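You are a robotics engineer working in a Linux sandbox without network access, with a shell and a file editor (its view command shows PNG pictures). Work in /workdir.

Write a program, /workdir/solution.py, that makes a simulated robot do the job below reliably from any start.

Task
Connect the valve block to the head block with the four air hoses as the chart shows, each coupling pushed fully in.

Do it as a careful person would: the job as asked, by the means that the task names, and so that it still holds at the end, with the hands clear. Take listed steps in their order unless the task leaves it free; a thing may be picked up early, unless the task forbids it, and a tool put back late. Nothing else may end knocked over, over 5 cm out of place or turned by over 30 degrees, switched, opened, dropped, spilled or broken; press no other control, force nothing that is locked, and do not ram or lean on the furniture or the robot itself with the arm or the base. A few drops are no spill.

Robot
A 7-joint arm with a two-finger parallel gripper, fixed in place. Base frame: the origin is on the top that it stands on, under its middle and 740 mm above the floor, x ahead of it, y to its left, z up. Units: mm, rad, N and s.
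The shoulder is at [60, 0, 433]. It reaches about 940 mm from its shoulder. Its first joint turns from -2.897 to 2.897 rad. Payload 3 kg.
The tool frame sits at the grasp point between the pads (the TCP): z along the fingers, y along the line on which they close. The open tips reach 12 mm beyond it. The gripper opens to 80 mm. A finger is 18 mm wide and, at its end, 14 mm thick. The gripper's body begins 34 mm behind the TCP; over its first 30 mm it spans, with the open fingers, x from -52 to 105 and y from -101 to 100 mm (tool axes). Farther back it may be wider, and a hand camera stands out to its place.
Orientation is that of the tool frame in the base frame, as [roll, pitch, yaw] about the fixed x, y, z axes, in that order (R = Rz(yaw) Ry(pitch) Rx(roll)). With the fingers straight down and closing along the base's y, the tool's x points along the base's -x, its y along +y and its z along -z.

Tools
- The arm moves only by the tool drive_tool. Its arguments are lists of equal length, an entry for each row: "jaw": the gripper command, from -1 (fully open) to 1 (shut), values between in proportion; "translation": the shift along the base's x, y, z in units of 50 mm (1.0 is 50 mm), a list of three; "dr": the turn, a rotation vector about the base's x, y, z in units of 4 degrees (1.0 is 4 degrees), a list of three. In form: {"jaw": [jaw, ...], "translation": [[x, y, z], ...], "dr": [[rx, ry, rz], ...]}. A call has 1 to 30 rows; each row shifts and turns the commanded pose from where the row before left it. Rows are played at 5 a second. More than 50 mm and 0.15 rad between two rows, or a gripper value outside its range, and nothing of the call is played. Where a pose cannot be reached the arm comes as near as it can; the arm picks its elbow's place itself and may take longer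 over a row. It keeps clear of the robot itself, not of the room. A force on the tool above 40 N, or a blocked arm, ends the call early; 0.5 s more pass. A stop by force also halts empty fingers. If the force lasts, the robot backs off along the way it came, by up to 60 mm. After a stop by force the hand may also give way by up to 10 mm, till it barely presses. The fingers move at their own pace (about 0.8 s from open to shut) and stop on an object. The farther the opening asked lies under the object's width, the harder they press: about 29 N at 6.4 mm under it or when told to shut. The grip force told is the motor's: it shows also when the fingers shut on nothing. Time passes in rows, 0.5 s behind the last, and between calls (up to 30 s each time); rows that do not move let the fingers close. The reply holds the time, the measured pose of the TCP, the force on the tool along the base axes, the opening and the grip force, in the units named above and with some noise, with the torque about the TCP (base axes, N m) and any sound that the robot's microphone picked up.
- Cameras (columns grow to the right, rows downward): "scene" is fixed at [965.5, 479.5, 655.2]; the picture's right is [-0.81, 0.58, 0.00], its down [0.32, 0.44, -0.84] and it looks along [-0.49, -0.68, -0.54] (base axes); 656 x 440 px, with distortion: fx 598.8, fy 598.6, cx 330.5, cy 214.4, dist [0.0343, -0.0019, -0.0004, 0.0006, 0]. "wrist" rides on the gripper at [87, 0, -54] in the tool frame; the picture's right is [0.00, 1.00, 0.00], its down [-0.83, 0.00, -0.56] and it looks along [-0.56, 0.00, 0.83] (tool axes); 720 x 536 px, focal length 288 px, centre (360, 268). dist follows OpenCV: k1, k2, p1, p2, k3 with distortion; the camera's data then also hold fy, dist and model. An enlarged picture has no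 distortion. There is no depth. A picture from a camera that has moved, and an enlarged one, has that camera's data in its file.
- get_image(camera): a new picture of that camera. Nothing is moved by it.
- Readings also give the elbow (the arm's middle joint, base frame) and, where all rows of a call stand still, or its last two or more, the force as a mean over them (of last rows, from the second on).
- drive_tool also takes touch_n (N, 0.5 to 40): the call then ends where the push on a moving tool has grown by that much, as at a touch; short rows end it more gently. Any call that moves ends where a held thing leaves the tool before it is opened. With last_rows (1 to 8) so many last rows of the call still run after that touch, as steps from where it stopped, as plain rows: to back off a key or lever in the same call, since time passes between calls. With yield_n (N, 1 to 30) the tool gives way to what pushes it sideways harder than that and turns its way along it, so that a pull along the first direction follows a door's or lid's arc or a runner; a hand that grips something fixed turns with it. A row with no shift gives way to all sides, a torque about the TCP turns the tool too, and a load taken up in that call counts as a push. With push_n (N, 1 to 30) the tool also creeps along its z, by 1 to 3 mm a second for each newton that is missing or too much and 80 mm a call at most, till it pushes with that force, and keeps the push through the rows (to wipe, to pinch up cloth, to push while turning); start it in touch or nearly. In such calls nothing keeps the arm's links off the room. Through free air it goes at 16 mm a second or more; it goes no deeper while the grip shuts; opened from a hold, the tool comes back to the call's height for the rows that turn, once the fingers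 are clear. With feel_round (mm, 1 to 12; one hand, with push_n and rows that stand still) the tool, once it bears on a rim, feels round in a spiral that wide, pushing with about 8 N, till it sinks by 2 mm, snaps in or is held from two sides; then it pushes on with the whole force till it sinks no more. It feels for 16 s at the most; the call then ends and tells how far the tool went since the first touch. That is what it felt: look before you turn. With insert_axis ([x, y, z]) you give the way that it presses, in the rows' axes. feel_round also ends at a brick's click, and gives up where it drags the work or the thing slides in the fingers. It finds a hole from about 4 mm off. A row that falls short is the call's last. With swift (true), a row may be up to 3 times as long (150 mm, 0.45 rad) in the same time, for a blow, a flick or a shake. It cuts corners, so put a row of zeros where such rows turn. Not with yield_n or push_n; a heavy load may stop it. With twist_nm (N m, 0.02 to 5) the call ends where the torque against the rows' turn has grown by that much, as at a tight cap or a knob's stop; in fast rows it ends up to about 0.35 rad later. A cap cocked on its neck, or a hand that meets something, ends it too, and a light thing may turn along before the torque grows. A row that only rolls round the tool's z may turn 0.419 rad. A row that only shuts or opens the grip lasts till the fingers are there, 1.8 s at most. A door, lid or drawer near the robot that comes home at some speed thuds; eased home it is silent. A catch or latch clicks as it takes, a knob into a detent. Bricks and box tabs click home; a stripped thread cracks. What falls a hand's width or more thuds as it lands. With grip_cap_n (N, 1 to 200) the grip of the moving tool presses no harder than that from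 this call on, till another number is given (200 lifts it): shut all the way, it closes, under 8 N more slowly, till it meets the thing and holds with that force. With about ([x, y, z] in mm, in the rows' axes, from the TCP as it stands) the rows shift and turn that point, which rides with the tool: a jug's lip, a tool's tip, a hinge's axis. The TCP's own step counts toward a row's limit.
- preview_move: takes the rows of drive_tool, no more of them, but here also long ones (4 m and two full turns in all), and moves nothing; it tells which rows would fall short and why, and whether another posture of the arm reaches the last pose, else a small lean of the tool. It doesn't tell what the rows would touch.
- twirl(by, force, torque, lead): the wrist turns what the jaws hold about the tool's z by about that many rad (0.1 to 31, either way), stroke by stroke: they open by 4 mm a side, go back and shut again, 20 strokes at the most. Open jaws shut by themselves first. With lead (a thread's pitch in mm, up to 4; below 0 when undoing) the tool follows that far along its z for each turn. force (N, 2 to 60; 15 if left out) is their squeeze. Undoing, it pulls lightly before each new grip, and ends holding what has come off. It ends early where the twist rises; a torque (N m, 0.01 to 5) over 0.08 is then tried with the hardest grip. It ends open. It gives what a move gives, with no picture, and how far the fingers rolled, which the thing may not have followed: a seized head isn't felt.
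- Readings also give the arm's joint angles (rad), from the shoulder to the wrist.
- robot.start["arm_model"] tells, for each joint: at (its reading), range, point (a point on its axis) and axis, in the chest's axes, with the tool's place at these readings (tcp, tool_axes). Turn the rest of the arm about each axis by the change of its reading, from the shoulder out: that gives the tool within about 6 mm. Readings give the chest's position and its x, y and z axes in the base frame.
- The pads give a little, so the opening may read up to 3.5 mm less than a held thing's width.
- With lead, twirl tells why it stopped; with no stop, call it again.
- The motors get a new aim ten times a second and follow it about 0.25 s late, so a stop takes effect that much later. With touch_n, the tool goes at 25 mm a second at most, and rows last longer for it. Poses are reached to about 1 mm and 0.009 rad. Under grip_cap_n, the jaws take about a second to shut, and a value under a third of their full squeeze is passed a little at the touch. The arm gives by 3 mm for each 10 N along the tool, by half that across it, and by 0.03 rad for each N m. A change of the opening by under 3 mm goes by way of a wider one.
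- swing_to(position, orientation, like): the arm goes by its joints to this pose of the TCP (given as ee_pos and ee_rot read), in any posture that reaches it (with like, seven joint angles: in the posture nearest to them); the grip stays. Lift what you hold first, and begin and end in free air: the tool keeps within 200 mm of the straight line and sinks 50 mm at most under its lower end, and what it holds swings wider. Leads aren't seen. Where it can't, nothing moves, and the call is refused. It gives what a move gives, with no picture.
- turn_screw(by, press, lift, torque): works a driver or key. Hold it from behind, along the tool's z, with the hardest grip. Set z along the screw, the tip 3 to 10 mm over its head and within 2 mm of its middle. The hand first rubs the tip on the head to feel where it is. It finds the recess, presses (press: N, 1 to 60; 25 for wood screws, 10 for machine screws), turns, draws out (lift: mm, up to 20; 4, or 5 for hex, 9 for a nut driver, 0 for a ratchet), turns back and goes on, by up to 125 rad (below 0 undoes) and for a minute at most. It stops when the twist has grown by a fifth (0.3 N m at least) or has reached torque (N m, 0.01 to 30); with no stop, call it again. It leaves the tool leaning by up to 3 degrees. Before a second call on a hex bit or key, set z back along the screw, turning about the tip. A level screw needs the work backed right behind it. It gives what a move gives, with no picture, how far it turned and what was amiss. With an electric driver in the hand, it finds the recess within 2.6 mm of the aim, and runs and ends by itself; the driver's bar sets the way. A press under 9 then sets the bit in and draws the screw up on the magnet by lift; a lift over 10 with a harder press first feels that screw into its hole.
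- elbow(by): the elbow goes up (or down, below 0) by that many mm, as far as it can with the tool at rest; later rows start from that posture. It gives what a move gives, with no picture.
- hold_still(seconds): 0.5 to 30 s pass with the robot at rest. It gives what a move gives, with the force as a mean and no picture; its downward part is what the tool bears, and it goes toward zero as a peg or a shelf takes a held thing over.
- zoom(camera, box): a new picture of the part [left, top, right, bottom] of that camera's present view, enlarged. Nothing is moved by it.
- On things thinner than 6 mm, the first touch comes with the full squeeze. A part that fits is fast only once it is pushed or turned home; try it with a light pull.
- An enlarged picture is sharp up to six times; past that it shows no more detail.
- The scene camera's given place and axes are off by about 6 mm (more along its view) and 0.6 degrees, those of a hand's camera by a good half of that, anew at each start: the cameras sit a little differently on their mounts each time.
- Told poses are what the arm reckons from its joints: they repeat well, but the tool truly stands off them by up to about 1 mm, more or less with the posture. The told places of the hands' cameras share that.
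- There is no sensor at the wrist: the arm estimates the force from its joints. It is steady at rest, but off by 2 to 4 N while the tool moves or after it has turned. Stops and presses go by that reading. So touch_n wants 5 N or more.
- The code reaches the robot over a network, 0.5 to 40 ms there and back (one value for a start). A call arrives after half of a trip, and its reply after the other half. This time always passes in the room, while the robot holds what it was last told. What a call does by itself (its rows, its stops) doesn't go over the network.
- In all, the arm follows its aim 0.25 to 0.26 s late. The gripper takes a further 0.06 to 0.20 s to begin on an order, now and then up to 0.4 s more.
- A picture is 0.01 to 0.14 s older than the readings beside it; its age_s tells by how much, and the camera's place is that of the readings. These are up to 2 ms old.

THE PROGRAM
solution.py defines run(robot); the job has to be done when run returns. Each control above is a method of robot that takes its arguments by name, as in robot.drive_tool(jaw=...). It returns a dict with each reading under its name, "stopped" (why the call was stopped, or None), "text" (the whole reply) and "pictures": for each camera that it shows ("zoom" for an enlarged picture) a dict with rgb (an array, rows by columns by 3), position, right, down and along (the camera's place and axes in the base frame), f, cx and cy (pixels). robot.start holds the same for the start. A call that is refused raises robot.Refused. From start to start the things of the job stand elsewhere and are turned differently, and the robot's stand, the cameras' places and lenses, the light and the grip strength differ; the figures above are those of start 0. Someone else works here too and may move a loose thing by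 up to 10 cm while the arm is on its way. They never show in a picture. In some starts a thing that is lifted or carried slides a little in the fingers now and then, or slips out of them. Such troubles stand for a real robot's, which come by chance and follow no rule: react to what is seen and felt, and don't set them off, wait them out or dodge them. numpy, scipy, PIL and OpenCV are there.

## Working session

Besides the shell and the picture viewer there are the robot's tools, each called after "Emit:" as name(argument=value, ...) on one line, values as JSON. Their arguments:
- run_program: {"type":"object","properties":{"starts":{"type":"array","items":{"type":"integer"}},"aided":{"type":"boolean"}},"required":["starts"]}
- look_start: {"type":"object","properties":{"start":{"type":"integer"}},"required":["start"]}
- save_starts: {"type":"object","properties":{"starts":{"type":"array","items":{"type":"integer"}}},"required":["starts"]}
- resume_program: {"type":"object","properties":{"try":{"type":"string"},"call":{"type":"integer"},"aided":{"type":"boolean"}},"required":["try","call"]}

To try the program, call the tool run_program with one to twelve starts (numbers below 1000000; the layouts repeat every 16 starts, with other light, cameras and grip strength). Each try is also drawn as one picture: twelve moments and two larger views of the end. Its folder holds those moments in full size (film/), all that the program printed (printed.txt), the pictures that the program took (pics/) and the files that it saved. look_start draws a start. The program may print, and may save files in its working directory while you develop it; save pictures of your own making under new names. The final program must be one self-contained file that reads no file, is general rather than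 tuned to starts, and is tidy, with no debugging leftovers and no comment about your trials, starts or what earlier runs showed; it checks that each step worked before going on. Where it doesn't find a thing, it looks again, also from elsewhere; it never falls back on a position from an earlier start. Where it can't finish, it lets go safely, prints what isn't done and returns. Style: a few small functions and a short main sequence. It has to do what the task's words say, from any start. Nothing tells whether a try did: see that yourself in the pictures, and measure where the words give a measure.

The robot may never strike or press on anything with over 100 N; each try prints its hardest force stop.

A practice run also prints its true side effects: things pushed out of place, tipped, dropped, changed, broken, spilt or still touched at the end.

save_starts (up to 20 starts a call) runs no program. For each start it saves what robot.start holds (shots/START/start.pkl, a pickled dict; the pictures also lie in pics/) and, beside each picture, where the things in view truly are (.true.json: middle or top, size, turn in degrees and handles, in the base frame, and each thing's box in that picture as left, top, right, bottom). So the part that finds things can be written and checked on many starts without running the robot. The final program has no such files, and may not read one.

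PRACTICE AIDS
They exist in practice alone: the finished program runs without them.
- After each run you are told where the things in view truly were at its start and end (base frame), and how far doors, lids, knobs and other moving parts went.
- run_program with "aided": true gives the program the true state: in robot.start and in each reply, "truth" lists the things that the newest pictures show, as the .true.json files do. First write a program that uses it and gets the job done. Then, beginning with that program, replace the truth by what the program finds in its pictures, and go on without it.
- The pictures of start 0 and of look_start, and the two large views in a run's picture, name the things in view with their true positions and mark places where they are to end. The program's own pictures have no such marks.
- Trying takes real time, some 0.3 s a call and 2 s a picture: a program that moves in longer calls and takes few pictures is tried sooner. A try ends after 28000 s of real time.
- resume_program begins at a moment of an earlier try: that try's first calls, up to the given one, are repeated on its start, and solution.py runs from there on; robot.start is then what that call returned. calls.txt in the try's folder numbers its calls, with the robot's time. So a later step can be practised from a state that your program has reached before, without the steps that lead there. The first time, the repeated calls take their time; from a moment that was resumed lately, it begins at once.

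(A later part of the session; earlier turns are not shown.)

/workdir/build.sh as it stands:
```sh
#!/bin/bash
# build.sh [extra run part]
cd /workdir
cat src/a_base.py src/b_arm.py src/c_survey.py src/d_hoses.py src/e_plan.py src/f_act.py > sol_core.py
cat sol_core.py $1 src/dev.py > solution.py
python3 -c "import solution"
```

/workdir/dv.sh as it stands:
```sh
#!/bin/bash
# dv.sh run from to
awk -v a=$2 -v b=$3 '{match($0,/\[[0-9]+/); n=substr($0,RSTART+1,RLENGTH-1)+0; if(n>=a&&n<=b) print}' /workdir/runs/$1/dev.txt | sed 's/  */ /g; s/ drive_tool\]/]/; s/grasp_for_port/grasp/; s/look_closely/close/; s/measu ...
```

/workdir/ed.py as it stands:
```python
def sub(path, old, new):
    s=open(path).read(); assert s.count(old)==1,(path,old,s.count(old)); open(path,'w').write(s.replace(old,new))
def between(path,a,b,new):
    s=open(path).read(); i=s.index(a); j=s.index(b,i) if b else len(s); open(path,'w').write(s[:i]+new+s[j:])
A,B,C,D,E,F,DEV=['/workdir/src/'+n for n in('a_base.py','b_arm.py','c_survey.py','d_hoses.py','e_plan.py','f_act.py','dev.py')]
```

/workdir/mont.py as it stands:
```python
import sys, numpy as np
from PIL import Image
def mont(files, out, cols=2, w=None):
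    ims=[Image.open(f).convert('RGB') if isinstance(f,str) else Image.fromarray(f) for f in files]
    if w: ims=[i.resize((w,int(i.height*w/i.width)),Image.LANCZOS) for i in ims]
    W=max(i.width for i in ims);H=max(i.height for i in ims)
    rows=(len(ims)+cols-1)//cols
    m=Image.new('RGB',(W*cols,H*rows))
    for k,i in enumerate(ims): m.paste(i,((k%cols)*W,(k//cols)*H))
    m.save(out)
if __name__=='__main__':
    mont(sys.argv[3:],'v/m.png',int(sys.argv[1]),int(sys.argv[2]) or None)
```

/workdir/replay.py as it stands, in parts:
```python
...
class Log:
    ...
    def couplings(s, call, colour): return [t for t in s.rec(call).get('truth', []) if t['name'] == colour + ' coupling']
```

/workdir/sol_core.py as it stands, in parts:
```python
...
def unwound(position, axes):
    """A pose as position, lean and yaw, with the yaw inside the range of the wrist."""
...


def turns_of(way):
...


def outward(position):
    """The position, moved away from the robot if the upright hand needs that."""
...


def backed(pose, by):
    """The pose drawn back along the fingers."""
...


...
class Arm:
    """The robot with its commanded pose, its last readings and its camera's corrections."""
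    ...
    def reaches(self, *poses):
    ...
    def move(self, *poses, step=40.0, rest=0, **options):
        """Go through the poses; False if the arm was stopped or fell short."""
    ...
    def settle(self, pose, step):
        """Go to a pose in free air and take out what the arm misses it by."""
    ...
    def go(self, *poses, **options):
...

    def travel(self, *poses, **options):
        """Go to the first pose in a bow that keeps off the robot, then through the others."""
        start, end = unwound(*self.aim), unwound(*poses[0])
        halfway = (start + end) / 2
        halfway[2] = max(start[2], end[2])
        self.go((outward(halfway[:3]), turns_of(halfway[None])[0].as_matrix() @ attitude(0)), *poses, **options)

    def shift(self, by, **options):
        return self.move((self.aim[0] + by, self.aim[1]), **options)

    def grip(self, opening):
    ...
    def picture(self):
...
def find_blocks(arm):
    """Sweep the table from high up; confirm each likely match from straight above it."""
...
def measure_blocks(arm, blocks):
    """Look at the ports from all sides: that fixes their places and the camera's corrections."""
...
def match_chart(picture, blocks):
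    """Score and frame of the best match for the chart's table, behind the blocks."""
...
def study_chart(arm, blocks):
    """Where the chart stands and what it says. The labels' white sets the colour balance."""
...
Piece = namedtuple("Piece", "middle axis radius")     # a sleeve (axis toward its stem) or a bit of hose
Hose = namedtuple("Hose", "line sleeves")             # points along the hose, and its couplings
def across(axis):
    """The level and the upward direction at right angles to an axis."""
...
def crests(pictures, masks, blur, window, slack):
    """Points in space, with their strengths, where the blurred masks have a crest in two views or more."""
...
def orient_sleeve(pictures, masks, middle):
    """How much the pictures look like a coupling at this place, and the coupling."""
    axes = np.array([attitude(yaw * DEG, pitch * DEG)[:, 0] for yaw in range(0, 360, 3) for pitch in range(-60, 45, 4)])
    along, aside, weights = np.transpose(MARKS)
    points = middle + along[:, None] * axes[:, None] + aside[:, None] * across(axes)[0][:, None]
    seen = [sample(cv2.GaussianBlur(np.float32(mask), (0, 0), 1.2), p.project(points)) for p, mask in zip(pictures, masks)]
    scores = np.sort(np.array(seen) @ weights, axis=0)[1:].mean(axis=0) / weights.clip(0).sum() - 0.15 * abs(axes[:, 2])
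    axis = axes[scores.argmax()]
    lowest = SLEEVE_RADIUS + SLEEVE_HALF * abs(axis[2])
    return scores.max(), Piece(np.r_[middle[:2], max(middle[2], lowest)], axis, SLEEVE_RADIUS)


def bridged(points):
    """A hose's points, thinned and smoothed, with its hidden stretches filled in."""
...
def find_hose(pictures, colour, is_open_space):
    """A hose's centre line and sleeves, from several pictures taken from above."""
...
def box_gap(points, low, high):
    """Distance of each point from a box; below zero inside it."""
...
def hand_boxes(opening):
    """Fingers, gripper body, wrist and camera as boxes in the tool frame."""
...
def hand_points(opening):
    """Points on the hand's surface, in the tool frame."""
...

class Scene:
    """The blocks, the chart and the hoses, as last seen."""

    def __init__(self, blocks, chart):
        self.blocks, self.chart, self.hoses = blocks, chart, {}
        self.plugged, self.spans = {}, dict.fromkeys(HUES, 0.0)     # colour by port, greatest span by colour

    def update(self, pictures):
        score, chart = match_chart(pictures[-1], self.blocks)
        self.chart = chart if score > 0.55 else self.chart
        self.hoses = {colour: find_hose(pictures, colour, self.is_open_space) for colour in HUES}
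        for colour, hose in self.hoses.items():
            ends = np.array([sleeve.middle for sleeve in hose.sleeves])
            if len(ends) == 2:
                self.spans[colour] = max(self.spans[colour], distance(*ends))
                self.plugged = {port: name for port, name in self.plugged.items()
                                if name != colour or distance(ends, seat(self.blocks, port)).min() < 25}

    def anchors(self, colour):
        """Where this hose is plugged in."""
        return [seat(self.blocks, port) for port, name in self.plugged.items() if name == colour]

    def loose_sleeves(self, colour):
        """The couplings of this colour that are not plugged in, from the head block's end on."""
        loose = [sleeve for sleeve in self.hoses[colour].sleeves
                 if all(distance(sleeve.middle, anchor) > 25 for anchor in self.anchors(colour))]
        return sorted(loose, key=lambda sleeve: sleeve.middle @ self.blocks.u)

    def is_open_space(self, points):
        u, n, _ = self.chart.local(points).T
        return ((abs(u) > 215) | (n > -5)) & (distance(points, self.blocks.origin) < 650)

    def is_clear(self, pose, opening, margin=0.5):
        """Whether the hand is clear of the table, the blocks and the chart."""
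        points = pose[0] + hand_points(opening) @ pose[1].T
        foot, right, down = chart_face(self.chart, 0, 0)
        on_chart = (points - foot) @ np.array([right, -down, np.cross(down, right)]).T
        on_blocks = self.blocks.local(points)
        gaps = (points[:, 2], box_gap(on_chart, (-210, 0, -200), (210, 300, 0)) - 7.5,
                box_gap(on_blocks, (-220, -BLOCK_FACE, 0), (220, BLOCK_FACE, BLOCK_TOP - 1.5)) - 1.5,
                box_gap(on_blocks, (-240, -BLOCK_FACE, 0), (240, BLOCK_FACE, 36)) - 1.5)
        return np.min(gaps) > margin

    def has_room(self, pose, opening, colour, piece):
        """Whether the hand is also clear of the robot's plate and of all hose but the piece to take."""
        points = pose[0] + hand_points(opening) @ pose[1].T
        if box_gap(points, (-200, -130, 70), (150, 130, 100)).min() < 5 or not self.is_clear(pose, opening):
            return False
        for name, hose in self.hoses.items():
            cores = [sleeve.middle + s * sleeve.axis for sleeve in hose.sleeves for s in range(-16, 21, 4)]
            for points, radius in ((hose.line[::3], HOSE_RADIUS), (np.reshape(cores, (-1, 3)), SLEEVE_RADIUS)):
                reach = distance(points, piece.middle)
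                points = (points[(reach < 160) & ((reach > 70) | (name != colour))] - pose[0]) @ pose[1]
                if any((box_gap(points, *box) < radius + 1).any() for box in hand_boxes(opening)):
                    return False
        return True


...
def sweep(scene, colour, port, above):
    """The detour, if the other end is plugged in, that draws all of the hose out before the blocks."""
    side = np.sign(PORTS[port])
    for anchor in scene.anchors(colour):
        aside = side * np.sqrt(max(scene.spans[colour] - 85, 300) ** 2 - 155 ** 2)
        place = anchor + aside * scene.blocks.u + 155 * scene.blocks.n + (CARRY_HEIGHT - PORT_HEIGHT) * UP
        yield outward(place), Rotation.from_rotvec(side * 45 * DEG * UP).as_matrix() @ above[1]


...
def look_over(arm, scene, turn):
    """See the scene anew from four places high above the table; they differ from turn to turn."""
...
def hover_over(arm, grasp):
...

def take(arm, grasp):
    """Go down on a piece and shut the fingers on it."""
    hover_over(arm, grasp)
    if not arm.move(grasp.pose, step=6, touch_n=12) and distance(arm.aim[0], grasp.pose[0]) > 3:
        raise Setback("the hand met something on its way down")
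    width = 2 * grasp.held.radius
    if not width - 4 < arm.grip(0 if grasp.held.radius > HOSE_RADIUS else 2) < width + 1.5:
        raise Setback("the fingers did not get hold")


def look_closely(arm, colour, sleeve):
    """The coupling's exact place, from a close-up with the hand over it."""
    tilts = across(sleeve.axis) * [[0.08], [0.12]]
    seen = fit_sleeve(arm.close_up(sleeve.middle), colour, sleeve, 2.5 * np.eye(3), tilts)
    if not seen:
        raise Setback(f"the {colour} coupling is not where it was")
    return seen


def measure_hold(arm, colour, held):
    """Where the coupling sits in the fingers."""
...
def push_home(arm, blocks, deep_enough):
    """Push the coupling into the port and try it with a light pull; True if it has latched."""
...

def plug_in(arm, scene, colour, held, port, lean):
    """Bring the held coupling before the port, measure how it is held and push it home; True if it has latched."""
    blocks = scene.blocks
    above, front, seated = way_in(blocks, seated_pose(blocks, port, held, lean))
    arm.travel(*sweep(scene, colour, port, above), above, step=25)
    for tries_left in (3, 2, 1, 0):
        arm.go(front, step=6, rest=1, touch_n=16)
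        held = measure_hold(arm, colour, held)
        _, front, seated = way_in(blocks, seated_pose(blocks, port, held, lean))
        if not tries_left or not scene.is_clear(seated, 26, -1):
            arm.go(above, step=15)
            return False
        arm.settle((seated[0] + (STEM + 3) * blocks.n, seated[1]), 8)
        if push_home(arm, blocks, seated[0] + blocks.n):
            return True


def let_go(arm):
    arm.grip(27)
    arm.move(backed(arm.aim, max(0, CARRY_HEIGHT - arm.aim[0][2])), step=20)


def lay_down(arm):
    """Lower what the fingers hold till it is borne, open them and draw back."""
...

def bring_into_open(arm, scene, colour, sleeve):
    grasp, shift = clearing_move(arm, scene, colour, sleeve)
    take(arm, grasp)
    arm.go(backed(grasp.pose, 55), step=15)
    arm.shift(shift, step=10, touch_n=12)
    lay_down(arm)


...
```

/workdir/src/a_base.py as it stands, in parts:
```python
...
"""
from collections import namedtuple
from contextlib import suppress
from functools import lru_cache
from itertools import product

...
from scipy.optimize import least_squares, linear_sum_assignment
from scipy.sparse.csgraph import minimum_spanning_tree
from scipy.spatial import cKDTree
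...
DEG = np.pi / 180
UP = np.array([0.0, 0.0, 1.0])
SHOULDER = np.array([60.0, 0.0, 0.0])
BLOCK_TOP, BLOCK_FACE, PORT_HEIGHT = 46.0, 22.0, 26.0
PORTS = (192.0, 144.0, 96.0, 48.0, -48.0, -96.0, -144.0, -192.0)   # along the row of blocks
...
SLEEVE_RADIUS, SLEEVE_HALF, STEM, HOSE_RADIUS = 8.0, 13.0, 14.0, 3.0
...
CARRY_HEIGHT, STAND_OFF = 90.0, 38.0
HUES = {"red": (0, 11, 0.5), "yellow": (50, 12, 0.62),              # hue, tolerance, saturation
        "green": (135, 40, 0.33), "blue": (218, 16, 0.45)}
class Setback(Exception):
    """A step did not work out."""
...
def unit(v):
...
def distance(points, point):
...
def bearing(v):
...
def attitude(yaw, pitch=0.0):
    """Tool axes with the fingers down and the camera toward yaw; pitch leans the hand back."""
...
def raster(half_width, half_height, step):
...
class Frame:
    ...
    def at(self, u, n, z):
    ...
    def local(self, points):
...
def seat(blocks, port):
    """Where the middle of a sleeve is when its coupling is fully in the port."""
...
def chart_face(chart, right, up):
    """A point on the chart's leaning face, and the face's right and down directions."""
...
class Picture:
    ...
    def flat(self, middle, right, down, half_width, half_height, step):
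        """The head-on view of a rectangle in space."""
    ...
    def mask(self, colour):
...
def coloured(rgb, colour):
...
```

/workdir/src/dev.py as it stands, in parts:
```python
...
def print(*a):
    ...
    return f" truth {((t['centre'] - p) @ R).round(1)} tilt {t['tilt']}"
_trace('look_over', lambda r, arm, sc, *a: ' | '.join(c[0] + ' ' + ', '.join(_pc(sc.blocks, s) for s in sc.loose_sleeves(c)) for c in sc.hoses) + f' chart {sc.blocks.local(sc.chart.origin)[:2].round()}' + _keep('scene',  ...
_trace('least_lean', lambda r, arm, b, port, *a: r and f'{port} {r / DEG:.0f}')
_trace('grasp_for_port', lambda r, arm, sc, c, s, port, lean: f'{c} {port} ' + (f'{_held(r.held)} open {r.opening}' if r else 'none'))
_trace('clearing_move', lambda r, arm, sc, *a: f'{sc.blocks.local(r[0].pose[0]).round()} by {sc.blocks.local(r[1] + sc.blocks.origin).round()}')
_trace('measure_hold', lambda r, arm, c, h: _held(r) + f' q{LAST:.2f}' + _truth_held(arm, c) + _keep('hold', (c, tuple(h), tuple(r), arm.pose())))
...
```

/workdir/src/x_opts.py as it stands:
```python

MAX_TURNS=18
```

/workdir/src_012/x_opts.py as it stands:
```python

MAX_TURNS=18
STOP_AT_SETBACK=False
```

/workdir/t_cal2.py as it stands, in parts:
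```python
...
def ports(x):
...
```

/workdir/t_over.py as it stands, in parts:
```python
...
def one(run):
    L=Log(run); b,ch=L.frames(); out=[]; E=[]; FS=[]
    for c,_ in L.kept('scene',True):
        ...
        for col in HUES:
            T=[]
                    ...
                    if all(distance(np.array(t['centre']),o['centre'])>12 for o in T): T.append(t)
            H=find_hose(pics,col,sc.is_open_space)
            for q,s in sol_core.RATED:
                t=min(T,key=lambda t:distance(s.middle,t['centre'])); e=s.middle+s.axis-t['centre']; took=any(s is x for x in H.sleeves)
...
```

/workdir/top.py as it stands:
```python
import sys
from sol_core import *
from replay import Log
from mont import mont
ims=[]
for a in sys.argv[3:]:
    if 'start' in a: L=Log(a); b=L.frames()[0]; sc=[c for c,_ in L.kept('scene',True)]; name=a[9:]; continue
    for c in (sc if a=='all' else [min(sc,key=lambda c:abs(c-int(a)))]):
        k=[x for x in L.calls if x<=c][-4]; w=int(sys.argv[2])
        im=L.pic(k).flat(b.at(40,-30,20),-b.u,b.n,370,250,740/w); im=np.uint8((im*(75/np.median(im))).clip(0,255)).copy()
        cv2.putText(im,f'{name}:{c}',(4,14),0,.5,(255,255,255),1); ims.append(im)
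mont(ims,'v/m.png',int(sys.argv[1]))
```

View /workdir/v/m.png

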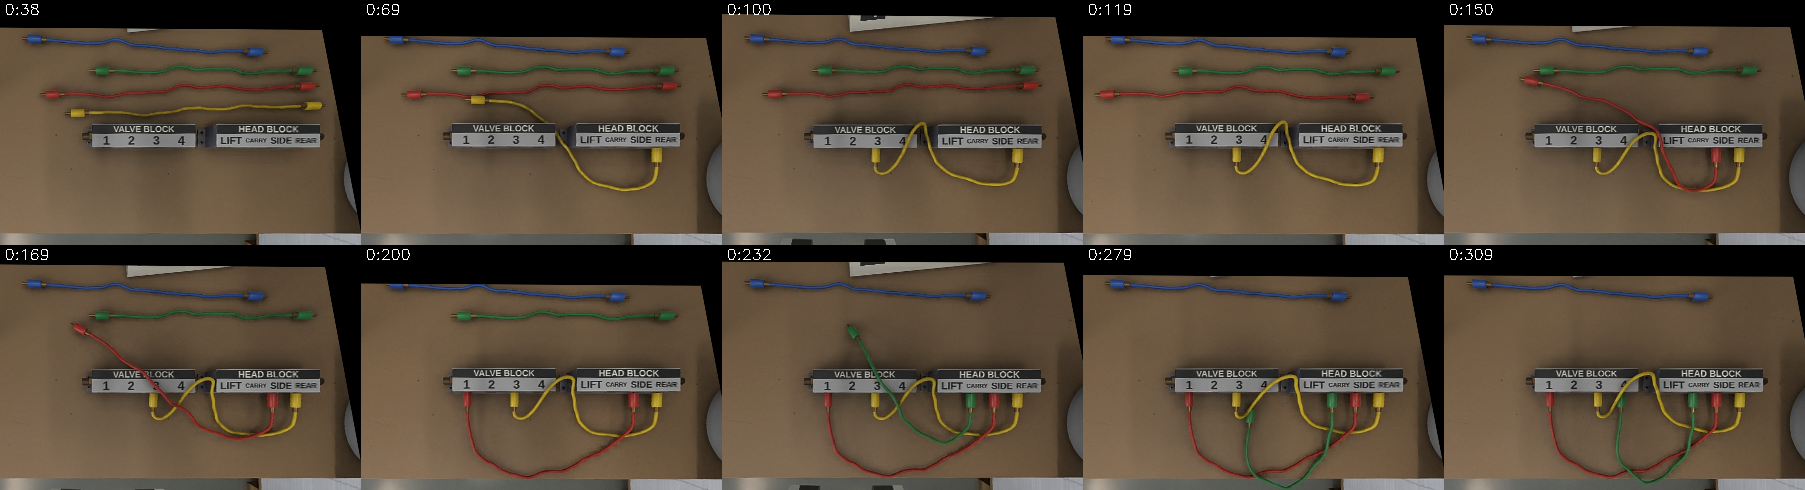

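```bash
cd /workdir && ls runs | tr '\n' ' ' && python3 top.py 4 450 013_start3 0 013_start4 0 013_start6 0 013_start8 0 012_start1 0 012_start2 0 012_start5 0 012_start11 0
```

```text
002_start4 003_start0 004_start0 005_start0 005_start13 005_start3 006_start13 007_start0 008_start11 008_start14 008_start15 008_start4 008_start6 008_start7 008_start9 009_start0 009_start11 009_start7 010_start0 010_start11 010_start7 011_start0 011_start11 011_start7 012_start0 012_start1 012_start11 012_start2 012_start5 012_start7 013_start13 013_start3 013_start4 013_start6 013_start8 013_start9 014_start13 014_start9 015_start13 
```

View /workdir/v/m.png

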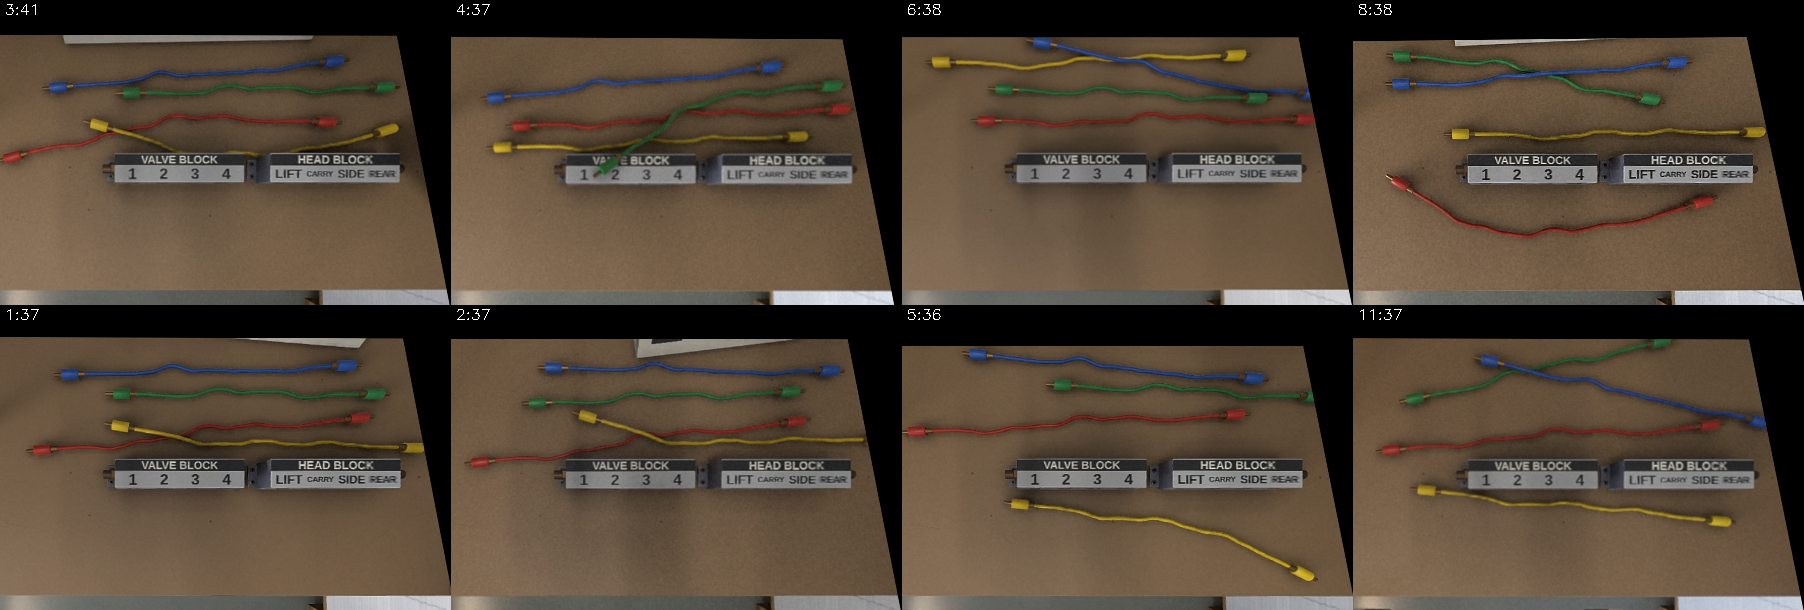

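```bash
cd /workdir && python3 top.py 6 310 013_start4 all && ./dv.sh 013_start4 0 999 150 | grep -E "grasp|clearing|PRINT" | cut -c1-70 | paste -sd' ' | fold -w 4000
```

```text
[38] grasp: green 5 [5.2 4.4] -3.7 open 27.0 [44] grasp: green 5 [5. 6.1] 0.3 open 27.0 [80] grasp: green 3 none [85] PRINT Trying again: there is no room to take the green hose [98] grasp: green 3 none [102] PRINT Trying again: there is no room to take the green hose [114] grasp: green 3 none [118] PRINT Trying again: there is no room to take the green hose [130] grasp: green 3 none [135] PRINT Trying again: there is no room to take the green hose [147] grasp: green 3 none [151] PRINT Trying again: there is no room to take the green hose [163] grasp: green 3 none [166] clearing_move: [-34. 100. 13.] by [-40. -150. 0.] [187] grasp: green 3 none [188] clearing_move: [111. -64. 27.] by [-0. 140. 0.] [209] grasp: green 3 [4.7 4.9] 5.6 open 27.0 [214] grasp: green 3 [4.6 4.3] 6.5 open 27.0 [239] grasp: yellow 7 none [240] clearing_move: [-119. -57. 13.] by [-30. -10. 0.] [260] grasp: yellow 7 [11. 6.1] 0.0 open 27.0 [266] grasp: yellow 7 [11. 5.5] 0.3 open 27.0 [295] grasp: yellow 2 [5. 6.1] -0.0 open 27.0 [300] grasp: yellow 2 [5. 4.3] -0.2 open 27.0 [325] grasp: red 6 [1.9 9.1] 18.2 open 33.0 [330] grasp: red 6 [3.5 7.6] 10.0 open 33.0 [354] grasp: red 0 none [355] clearing_move: [169. -112. 13.] by [0. 40. 0.] [375] grasp: red 0 none [376] clearing_move: [144. -122. 13.] by [0. 40. 0.] [397] grasp: red 0 [-0. 6.] 0.6 open 27.0 [401] grasp: red 0 [0.1 5.1] -1.3 open 27.0 [403] PRINT Trying again: the hand met something on its way down [418] grasp: red 0 [-0. 6.] 0.6 open 27.0 [422] grasp: red 0 [0.1 4.9] -1.5 open 27.0 [424] PRINT Trying again: the hand met something on its way down [436] grasp: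 red 0 none [437] clearing_move: [110. -127. 13.] by [10. 50. 0.] [447] PRINT Couplings not plugged in: red blue blue
```

View /workdir/v/m.png

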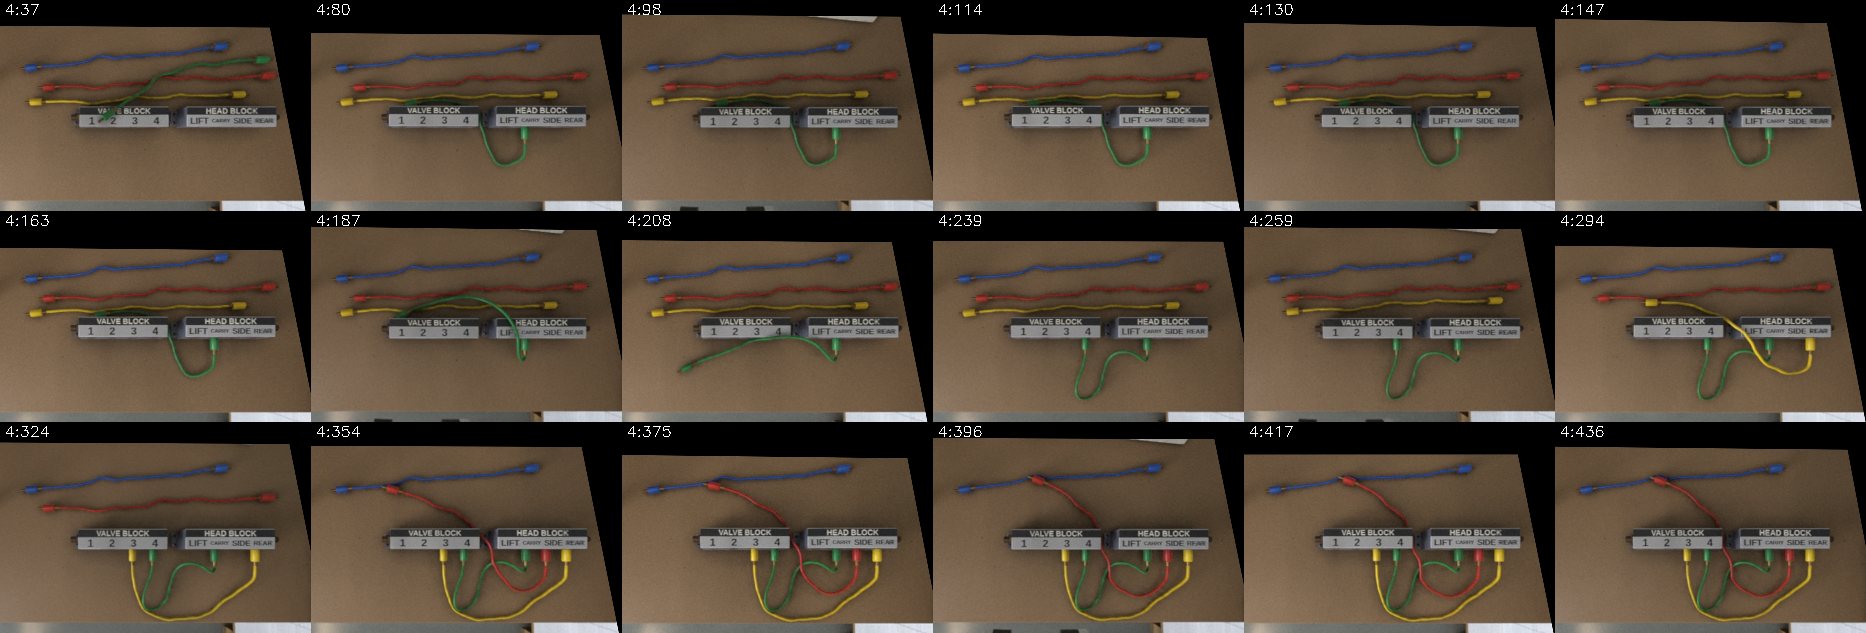

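```bash
cd /workdir && cat > /tmp/e1.py <<'EOF'
import sys; sys.path.insert(0,'/workdir')
from ed import *
between(D,'def find_hose(',None,'''def find_hose(pictures, colour, plugged, is_open_space):
    """A hose's centre line and its loose sleeves, from several pictures taken from above."""
    masks = [picture.mask(colour) for picture in pictures]
    line, bulges = crests(pictures, masks, 2, 3, 0.96)[:, :3], crests(pictures, masks, 7, 13, 1)
    votes = (distance(bulges[:, None, :3], bulges[:, :3]) < 9) @ (bulges[:, 3] - 0.4)
    line, bulges = line[is_open_space(line)], bulges[np.argsort(-votes), :3]
    rated = [(np.inf, sleeve) for sleeve in plugged]
    for bulge in bulges[is_open_space(bulges)]:
        if len(rated) < 8 and all(distance(bulge, s.middle - back * s.axis) > 20 for _, s in rated for back in (0, 45)):
            rated.append(orient_sleeve(pictures, masks, np.median(bulges[distance(bulges, bulge) < 12], axis=0)))
    global RATED
    RATED = rated
    sleeves = [sleeve for score, sleeve in sorted(rated, key=lambda pair: -pair[0])[:2] if score > 0.3]
    for sleeve in sleeves:
        line = line[distance(line, sleeve.middle) > 24]
    return Hose(bridged(line), sleeves[len(plugged):])


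''')
EOF
python3 /tmp/e1.py && ./build.sh src/x_opts.py && python3 - <<'EOF'
import re
s=open('/workdir/t_over.py').read()
s=s.replace("H=find_hose(pics,col,sc.is_open_space)\n            for q,s in sol_core.RATED:","K=[Piece(seat(b,p),-b.n,8) for p in range(8) if any(distance(seat(b,p),t['centre'])<4 for t in T)]\n            H=find_hose(pics,col,K,sc.is_open_space)\n            for q,s in sol_core.RATED[len(K):] if len(K)<2 else []:")
open('/workdir/t_over.py','w').write(s)
EOF
time OMP_NUM_THREADS=1 python3 t_over.py 012_start{0,1,2,5,7,11} 013_start{3,4,6,8} 011_start{0,7,11}
```

```text
18
2_start2:168 y [157. 72. 16.] q0.63 dy 0 dp 19 True
2_start2:219 y [205. 71. 15.] q0.62 dy 0 dp 18 True
2_start2:235 y [205. 70. 16.] q0.63 dy 0 dp 18 True
2_start2:507 b FALSE [ 65. 152. 105.] q0.53 off [112. 117. 78.]
2_start2:507 b MISSED [203. 87. 351.]
2_start2:507 b MISSED [-41. 35. 350.]
2_start2:507 b MISSED [ 50. -66. 345.]
2_start2:507 b MISSED [154. -47. 352.]
2_start5:195 g FALSE [-132. 73. 18.] q0.62 off [10. -1. 7.]
2_start5:195 g MISSED [-142. 74. 11.]
2_start11:506 g MISSED [ 94. 127. 8.]
2_start11:517 g MISSED [ 94. 127. 8.]
3_start6:417 b [211. 195. 9.] q0.42 dy 0 dp 5 False
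3_start6:417 b FALSE [16. 4. 44.] q0.45 off [ 63. -30. 17.]
1_start0:64 y MISSED [-192. 72. 26.]
1_start0:82 y MISSED [178. -78. 9.]
1_start0:99 y [ 196. -125. 8.] q0.56 dy 0 dp 17 True
1_start0:99 y [ 176. -111. 13.] q0.30 dy 0 dp 39 False
793 [0.35 0.1  1.07 0.13 1.41 0.9 ] [1.68 1.11 1.23 1.12 2.8  0.07] [0.3  0.6  0.79 0.87] false [0.53 0.54 0.55 0.56 0.56 0.57 0.61 0.62]
real	1m34.517s
user	2m53.717s
sys	0m4.654s
```

```bash
cd /workdir && python3 t_mask.py 012_start5:195:green:-142:74:11 012_start11:506:green:94:127:8 013_start6:417:blue:211:195:9 && python3 -c "
from PIL import Image; i=Image.open('v/m.png'); i.resize((i.width*3//4,i.height*3//4)).save('v/m.png')"
```

```text
(no output)
```

View /workdir/v/m.png

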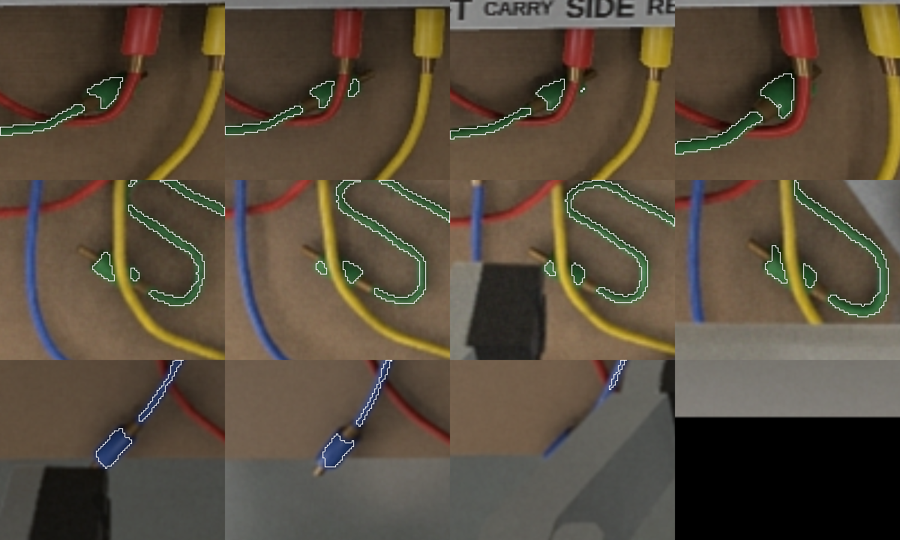

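```bash
cd /workdir && cat > /tmp/e2.py <<'EOF'
import sys; sys.path.insert(0,'/workdir')
from ed import *
sub(A,'import minimum_spanning_tree','import dijkstra, minimum_spanning_tree')
sub(D,"np.sort(np.array(seen) @ weights, axis=0)[1:].mean(axis=0) / weights.clip(0).sum()","[0, 0.2, 0.4, 0.4] @ np.sort(np.array(seen) @ weights, axis=0) / weights.clip(0).sum()")
sub(D,"if score > 0.3]","if score > 0.45]")
open(D,'a').write('''def lengths_along(line, start):
    """The length of hose from a place to each point of its line; infinite where the line is broken."""
    gaps, lead = distance(line[:, None], line), distance(line, start)
    return lead.min() + dijkstra(np.where(gaps < 12, gaps, 0), indices=lead.argmin())


def far_end(line, start):
    return line[np.nan_to_num(lengths_along(line, start), posinf=0).argmax()]


def handles(hose, end, longest):
    """Bits of hose to take it by, from this end on, each with its length of hose to the end."""
    along = lengths_along(hose.line, end)
    for length in range(45, longest, 15):
        near = abs(along - length) < 13
        if near.sum() > 3:
            slope, middle = np.polyfit(length - along[near], hose.line[near], 1)
            if all(distance(middle, sleeve.middle) > 38 for sleeve in hose.sleeves):
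                yield length, Piece(middle, unit(slope * [1, 1, 0]), HOSE_RADIUS)


''')
between(E,'class Scene:',None,'''class Scene:
    """The blocks, the chart and the hoses as last seen, and what has been done and tried so far."""

    def __init__(self, blocks, chart):
        self.blocks, self.chart, self.hoses = blocks, chart, {}
        self.plugged, self.missed = {}, []            # colour by port; places where a grasp has failed

    def update(self, pictures):
        score, chart = match_chart(pictures[-1], self.blocks)
        self.chart = chart if score > 0.55 else self.chart
        for port, colour in list(self.plugged.items()):
            skins = [p.flat(seat(self.blocks, port), self.blocks.u, self.blocks.n, 6, 10, 1) for p in pictures]
            if max(coloured(skin, colour).mean() for skin in skins) < 0.15:
                del self.plugged[port]
        self.hoses = {colour: find_hose(pictures, colour, self.anchors(colour), self.is_open_space) for colour in HUES}

    def anchors(self, colour):
        """The couplings of this colour that are plugged in."""
        return [Piece(seat(self.blocks, port), -self.blocks.n, SLEEVE_RADIUS)
                for port, name in self.plugged.items() if name == colour]

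    def is_open_space(self, points):
        u, n, _ = self.chart.local(points).T
        return ((abs(u) > 215) | (n > -5)) & (distance(points, self.blocks.origin) < 650)

    def is_clear(self, pose, opening, margin=0.5):
        """Whether the hand is clear of the table, the chart, the blocks and the plugged couplings."""
        points = pose[0] + hand_points(opening) @ pose[1].T
        foot, right, down = chart_face(self.chart, 0, 0)
        on_chart = (points - foot) @ np.array([right, -down, np.cross(down, right)]).T
        on_blocks = self.blocks.local(points[points[:, 2] < BLOCK_TOP + 5])
        solids = [((-220, -BLOCK_FACE, 0), (220, BLOCK_FACE, BLOCK_TOP - 1.5)), ((-240, -BLOCK_FACE, 0), (240, BLOCK_FACE, 36))]
        solids += [((PORTS[port] - 5, 0, 0), (PORTS[port] + 5, 58, PORT_HEIGHT + 5)) for port in self.plugged]
        gaps = [points[:, 2], box_gap(on_chart, (-210, 0, -200), (210, 300, 0)) - 7.5,
                *(box_gap(on_blocks, *solid) - 1.5 for solid in solids)]
        return np.concatenate(gaps).min() > margin

    def has_room(self, pose, opening):
        """Whether the hand is clear on its way down to this pose, and of the robot's plate too."""
        points = pose[0] + hand_points(opening) @ pose[1].T
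        return (box_gap(points, (-200, -130, 70), (150, 130, 100)).min() > 5
                and self.is_clear(pose, opening) and self.is_clear(backed(pose, 30), opening))

    def spares_hoses(self, pose, opening, colour, own_reach=70):
        """Whether the hand touches no hose, but for the part of the given one that is near the fingers."""
        for name, hose in self.hoses.items():
            cores = [sleeve.middle + s * sleeve.axis for sleeve in hose.sleeves for s in range(-16, 21, 4)]
            for points, radius in ((hose.line, HOSE_RADIUS), (np.reshape(cores, (-1, 3)), SLEEVE_RADIUS)):
                reach = distance(points, pose[0])
                points = (points[(reach < 160) & ((reach > own_reach) | (name != colour))] - pose[0]) @ pose[1]
                if len(points) and any(box_gap(points, *box).min() < radius + 1 for box in hand_boxes(opening)):
                    return False
        return True


# ---------------------------------------------------------------- choosing grasps and ways

Grasp = namedtuple("Grasp", "pose opening held landing", defaults=[None])   # held: the piece in the tool frame
REAR_HOLD = Piece(np.array([11, 0, 8.0]), np.array([1.0, 0, 0]), SLEEVE_RADIUS)


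def in_tool(piece, pose):
    return Piece((piece.middle - pose[0]) @ pose[1] * [1, 0, 1], unit(piece.axis @ pose[1] * [1, 0, 1]), piece.radius)


def in_room(held, pose):
    return Piece(pose[0] + pose[1] @ held.middle, pose[1] @ held.axis, held.radius)


def cramp(pose):
    """How much nearer to the robot the wrist is than the arm likes."""
    return max(0, 280 - np.hypot(*(backed(pose, 250)[0] - SHOULDER)[:2]))


def grasps_on(scene, piece):
    """The ways to take a piece between the fingers that have not failed before, plainest first."""
    rated, skews = [], (0, -18, 18) if piece.radius > HOSE_RADIUS else (0, -20, 20, -45, 45)
    for flip, skew, pitch, back, above, play in product((0, 180), skews, (0, 10, 20, 30, -10),
                                                        (5, 11, 0), (3, 6.3, 9), (11, 5)):
        axes = attitude(bearing(piece.axis) + (flip + skew) * DEG, pitch * DEG)
        position = piece.middle - back * piece.axis + above * across(piece.axis)[1]
        position[2] = max(position[2], abs(axes[2]) @ [9, 0, 12] + 1 + piece.radius / 7)
        held = in_tool(piece, (position, axes))
        width = (2 * piece.radius + 18 * np.sin(abs(skew) * DEG)) / np.cos(skew * DEG)
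        cost = flip / 4 + 2 * abs(skew) + abs(pitch) + abs(back - 5) + above ** 2 / 4 - 2 * play + cramp((position, axes)) / 2
        if position[2] - piece.middle[2] < 10.6 and held.middle[2] < 10.3 and all(distance(position, p) > 7 for p in scene.missed):
            rated.append((cost, Grasp((position, axes), round(width + play), held)))
    return [grasp for _, grasp in sorted(rated, key=lambda pair: pair[0])]


def free_grasps(scene, colour, piece):
    """The grasps that the hand can come straight down into."""
    return (grasp for grasp in grasps_on(scene, piece)
            if scene.spares_hoses(grasp.pose, grasp.opening, colour) and scene.has_room(grasp.pose, grasp.opening))


def sliding_grasps(scene, colour, sleeve):
    """Grasps that land astride the hose and slide along it to the sleeve, parting it from its neighbours."""
    landings = [landing for _, handle in handles(scene.hoses[colour], sleeve.middle, 110)
                for landing in free_grasps(scene, colour, handle._replace(middle=handle.middle * [1, 1, 0] + 5 * UP))]
    for grasp in grasps_on(scene, sleeve._replace(middle=np.minimum(sleeve.middle, [np.inf, np.inf, 11]))):
        alike = [landing for landing in landings if np.trace(landing.pose[1].T @ grasp.pose[1]) > 2.7]
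        if alike and sleeve.middle[2] < 22 and scene.has_room(grasp.pose, grasp.opening):
            yield grasp._replace(landing=alike[0])


def first_in_reach(arm, grasps):
    tried = []
    for grasp in grasps:
        if not any(np.allclose(grasp.pose[1], axes) for axes in tried):
            landing = (grasp.landing or grasp).pose
            if arm.reaches(backed(landing, 55), landing, grasp.pose):
                return grasp
            tried.append(grasp.pose[1])
    return None


def way_in(blocks, port, held, lean):
    """The tool's poses over the port, near it, at its mouth and fully in it; the hand leans away from the robot."""
    up = np.cos(lean) * UP + np.sin(lean) * blocks.u
    axes = Rotation.align_vectors([-blocks.n, up], [held.axis, -across(held.axis)[1]])[0].as_matrix()
    seated = seat(blocks, port) - axes @ held.middle
    near = seated + STAND_OFF * blocks.n + 55 * np.sin(lean) * up
    over = near + (CARRY_HEIGHT - near[2]) / up[2] * up
    return [(position, axes) for position in (over, near, seated + (STEM + 3) * blocks.n, seated)]


def least_lean(arm, scene, port, held):
    """The smallest lean with which the arm reaches into this port, else the greatest that has room."""
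    least = 0
    for lean in np.array([*range(0, 30, 6), *range(30, 46)]) * DEG:
        way = way_in(scene.blocks, port, held, lean)
        if not scene.is_clear(way[-1], 26):
            break
        least = lean
        if (lean > 10 * DEG or not cramp(way[-1])) and arm.reaches(*way):
            break
    return least


def grasp_for_port(arm, scene, colour, sleeve, port, lean):
    """A grasp that also suits the port and brings the hose round without a twist, if there is one."""
    def suits(grasp):
        seated = way_in(scene.blocks, port, grasp.held, lean)[-1]
        turn = (unwound(*grasp.pose)[6] - unwound(*seated)[6]) * np.sign(PORTS[port])
        return turn > -120 * DEG and scene.is_clear(seated, 26)

    grasps = chain(free_grasps(scene, colour, sleeve), sliding_grasps(scene, colour, sleeve))
    return first_in_reach(arm, filter(suits, grasps))


def hoist(scene, colour, port, axes):
    """The detour, if the other end is plugged in, that lifts all of the hose over to the front of the blocks."""
    side = np.sign(PORTS[port])
    for anchor in scene.anchors(colour):
        place = anchor.middle + 130 * side * scene.blocks.u + 60 * scene.blocks.n + 240 * UP
        yield outward(place), Rotation.from_rotvec(side * 45 * DEG * UP).as_matrix() @ axes


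def open_places(scene, colour, axis):
    """The places where the hand has room to take a coupling that points this way, and how much room."""
    def is_open(place):
        pose = (place + 6.3 * UP, attitude(bearing(axis)))
        return (240 < distance(place, SHOULDER) < 760 and scene.blocks.local(place)[1] < 150
                and scene.spares_hoses(pose, 26, colour, np.inf) and scene.has_room(pose, 26))

    u, n = raster(360, 200, 10)
    places = scene.blocks.at(u[..., None], n[..., None], SLEEVE_RADIUS)
    room = 10 * cv2.distanceTransform(np.uint8(np.apply_along_axis(is_open, 2, places)), cv2.DIST_L2, 3)
    return places[room > 0], room[room > 0]


def clearing_move(arm, scene, colour, end, port):
    """A grasp on the hose, a lift and a pose that lay its hemmed-in end in the open without pulling on a port."""
    hose, blocks, side = scene.hoses[colour], scene.blocks, np.sign(PORTS[port]) * scene.blocks.u
    places, room = open_places(scene, colour, side)
    for length, handle in handles(hose, end, 400):
        turn = np.clip(np.arctan2(np.cross(handle.axis, side)[2], handle.axis @ side), -60 * DEG, 60 * DEG)
        turned = Rotation.from_rotvec(turn * UP).as_matrix()
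        shifts = (places - length * turned @ handle.axis - handle.middle) * [1, 1, 0]
        cost = abs(distance(shifts, 0) - 40) + abs(shifts @ blocks.n) * length / 100 - 5 * np.minimum(room, 40)
        for anchor in scene.anchors(colour):
            tether = lengths_along(hose.line, anchor.middle)[distance(hose.line, handle.middle).argmin()] - 45
            targets = handle.middle + shifts
            cost[(distance(targets, anchor.middle) > min(tether, 400 - length)) | (blocks.local(targets)[:, 1] < 60)] = np.inf
        grasp = np.isfinite(cost).any() and first_in_reach(arm, free_grasps(scene, colour, handle))
        for shift in shifts[np.argsort(cost)[:np.isfinite(cost).sum()]] if grasp else ():
            target = (grasp.pose[0] + shift, turned @ grasp.pose[1])
            if abs(unwound(*target)[6] - unwound(*grasp.pose)[6]) < 2 and scene.has_room(target, 27):
                return grasp, 45 + length / 3, target
    scene.missed.clear()
    raise Setback(f"there is no room to take the {colour} hose")


''')
sub(A,'from itertools import product','from itertools import chain, product')
sub(A,'from collections import namedtuple','from collections import Counter, namedtuple')
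between(F,'def take(','def look_closely','''def take(arm, scene, grasp):
    """Go down on a piece, or along the hose to it, and shut the fingers on it."""
    hover_over(arm, grasp.landing or grasp)
    for stage in filter(None, (grasp.landing, grasp)):
        arm.opening = stage.opening
        if not arm.move(stage.pose, step=6, touch_n=12) and distance(arm.aim[0], stage.pose[0]) > 3:
            scene.missed.append(stage.pose[0])
            raise Setback("the hand met something on its way down")
    width = 2 * grasp.held.radius
    if not width - 4 < arm.grip(0 if grasp.held.radius > HOSE_RADIUS else 2) < width + 1.5:
        scene.missed.append(grasp.pose[0])
        raise Setback("the fingers did not get hold")


''')
between(F,'def plug_in(','def let_go','''def plug_in(arm, scene, colour, held, port):
    """Bring the held coupling before the port, measure how it is held and push it home; True if it has latched."""
    blocks, lean = scene.blocks, least_lean(arm, scene, port, held)
    over, near, mouth, seated = way_in(blocks, port, held, lean)
    arm.go(*hoist(scene, colour, port, over[1]), arm.bow(over) if not scene.anchors(colour) else over, over, step=25)
    arm.go(near, step=6, rest=1, touch_n=16)
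    for _ in range(3):
        held = measure_hold(arm, colour, held)
        _, near, mouth, seated = way_in(blocks, port, held, least_lean(arm, scene, port, held) if lean else 0)
        if not scene.is_clear(seated, 26, -1):
            break
        arm.settle(mouth, 8)
        if push_home(arm, blocks, seated[0] + blocks.n):
            return True
        arm.go(mouth, near, step=6, rest=1, touch_n=16)
    arm.go(over, step=15)
    return False


''')
between(F,'def bring_into_open(',None,'''def bring_into_open(arm, scene, colour, end, port):
    grasp, lift, target = clearing_move(arm, scene, colour, end, port)
    take(arm, scene, grasp)
    arm.move(backed(grasp.pose, lift), backed(target, lift), step=10, touch_n=12)
    lay_down(arm)


def press_in(arm, scene, port, lean):
    """Push home a coupling that was left standing in its port; True if it has latched."""
    seated = way_in(scene.blocks, port, REAR_HOLD, lean)[-1]
    take(arm, scene, Grasp(seated, 27, REAR_HOLD))
    return push_home(arm, scene.blocks, seated[0] + scene.blocks.n)


def choose_end(arm, scene, colour, ports, leans):
    """The hose's loose coupling that is easiest to take, the port that it points to, and the grasp if there is one."""
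    def rank(sleeve, port, grasp):
        return grasp is None, bool(grasp and grasp.landing), sleeve.middle[2] < BLOCK_TOP, PORTS[port]

    options = []
    for sleeve in scene.hoses[colour].sleeves:
        port = max(ports, key=lambda port: PORTS[port] * scene.blocks.local(sleeve.middle + 200 * sleeve.axis)[0])
        options.append((sleeve, port, grasp_for_port(arm, scene, colour, sleeve, port, leans[port])))
    return min(options, key=lambda option: rank(*option))


def connect(arm, scene, colour, ports, leans):
    """Plug a loose coupling of this hose into one of the ports, or first move it to where the hand can take it."""
    hose = scene.hoses[colour]
    if not len(hose.line):
        raise Setback(f"the {colour} hose is not in sight")
    if not hose.sleeves:
        start = next((anchor.middle for anchor in scene.anchors(colour)), SHOULDER)
        return bring_into_open(arm, scene, colour, far_end(hose.line, start), ports[0])
    sleeve, port, grasp = choose_end(arm, scene, colour, ports, leans)
    if distance(sleeve.middle, seat(scene.blocks, port) + 3 * scene.blocks.n) < 10:
        latched = press_in(arm, scene, port, leans[port])
    else:
        if grasp:
            hover_over(arm, grasp)
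            sleeve = look_closely(arm, colour, sleeve)
            grasp = grasp_for_port(arm, scene, colour, sleeve, port, leans[port])
        if not grasp:
            return bring_into_open(arm, scene, colour, sleeve.middle, port)
        take(arm, scene, grasp)
        arm.go(backed(grasp.pose, 55), step=15)
        latched = plug_in(arm, scene, colour, grasp.held, port)
        if not latched:
            arm.travel(backed(grasp.pose, 55), step=25)
    if not latched:
        raise Setback(f"the {colour} coupling did not latch")
    scene.plugged[port] = colour
    let_go(arm)


def is_covered(scene, colour, others):
    """Whether one of the other hoses lies over this one."""
    line = scene.hoses[colour].line
    for other in (scene.hoses[name].line for name in others if name != colour):
        gap, nearest = cKDTree(line[:, :2]).query(other[:, :2])
        close = gap < 15
        if (gap < 5).any() and np.median(other[close, 2] - line[nearest[close], 2]) > 1:
            return True
    return False


def next_hose(scene, todo, leans, tries):
    """Finish a begun hose; else take the one for which the hand leans over other ports, else the uppermost, foremost."""
    def urgency(colour):
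        line = scene.blocks.local(scene.hoses[colour].line)
        return (-(tries[colour] // 8), len(todo[colour]) == 1, max(leans[todo[colour][-1]], 15 * DEG),
                not is_covered(scene, colour, todo), line[:, 1].sum() / (len(line) + 1))

    return max(todo, key=urgency)


def run(robot):
    arm = Arm(robot)
    try:
        blocks = measure_blocks(arm, find_blocks(arm))
        chart, plan = study_chart(arm, blocks)
    except Setback as setback:
        print("No hose is connected:", setback)
        return
    scene, todo, tries = Scene(blocks, chart), plan, Counter()
    leans = [least_lean(arm, scene, port, REAR_HOLD) for port in range(len(PORTS))]
    for turn in range(MAX_TURNS + 1):
        try:
            look_over(arm, scene, turn)
            todo = {colour: free for colour, ports in plan.items() if (free := [p for p in ports if p not in scene.plugged])}
            if not todo or turn == MAX_TURNS:
                break
            colour = next_hose(scene, todo, leans, tries)
            tries[colour] += 1
            connect(arm, scene, colour, todo[colour], leans)
        except Setback as setback:
            print("Trying again:", setback)
            lay_down(arm)
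    print(f"Not connected: {', '.join(todo)}." if todo else "All four hoses are connected.")
''')
between(B,'    def travel(','    def shift(','''    def bow(self, pose):
        """The pose halfway to this one, on a bow that keeps off the robot."""
        start, end = unwound(*self.aim), unwound(*pose)
        halfway = (start + end) / 2
        halfway[2] = max(start[2], end[2])
        return outward(halfway[:3]), turns_of(halfway[None])[0].as_matrix() @ attitude(0)

    def travel(self, pose, **options):
        self.go(self.bow(pose), pose, **options)

''')
sub(F,"    arm.go(*hoist(scene, colour, port, over[1]), arm.bow(over) if not scene.anchors(colour) else over, over, step=25)\n","""    for anchor in scene.anchors(colour):
        arm.go(hoisted(blocks, anchor, port, over[1]), step=25, touch_n=15)
    arm.travel(over, step=25)
""")
between(E,'def hoist(','def open_places','''def hoisted(blocks, anchor, port, axes):
    """The pose high over a hose's plugged end that lifts all of the hose to the front of the blocks."""
    side = np.sign(PORTS[port])
    place = anchor.middle + 130 * side * blocks.u + 60 * blocks.n + 240 * UP
    return outward(place), Rotation.from_rotvec(side * 45 * DEG * UP).as_matrix() @ axes


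''')
sub(DEV,"for s in sc.loose_sleeves(c))","for s in sc.hoses[c].sleeves)")
sub(DEV,"open {r.opening}' if r else","open {r.opening}' + (f' SLIDE {distance(r.landing.pose[0], r.pose[0]):.0f}' if r.landing else '') if r else")
sub(DEV,"by {sc.blocks.local(r[1] + sc.blocks.origin).round()}","lift {r[1]:.0f} to {sc.blocks.local(r[2][0]).round()}")
EOF
python3 /tmp/e2.py && ./build.sh src/x_opts.py && python3 --version && cat t_plan2.py
```

```text
Python 3.13.15
from sol_core import *
from replay import Log
for st in (4,6,7,9,11,14,15):
    L=Log(f'008_start{st}'); b,c=L.frames(); ps=[L.pic(k) for k in L.calls[-3:]]
    sc=Scene(b,c,ps); out=[]
    for col in HUES:
        for s,port in zip(loose_sleeves(sc,col),(5,1)):
            p=s.middle-5*s.axis; p[2]=max(14.3,p[2]+6); pose=(p,attitude(bearing(s.axis)))
            h,g,r=sc.hard_gap(pose,26),sc.hose_gap(pose,26,col,s),np.hypot(*(p-SHOULDER)[:2])
            if h<2 or g<1 or r<235: out.append(f"{col[0]}{port}:{p[:2].round()} r{r:.0f} hard{h:.0f} hose{g:.0f};")
    print(st,' '.join(out))
```

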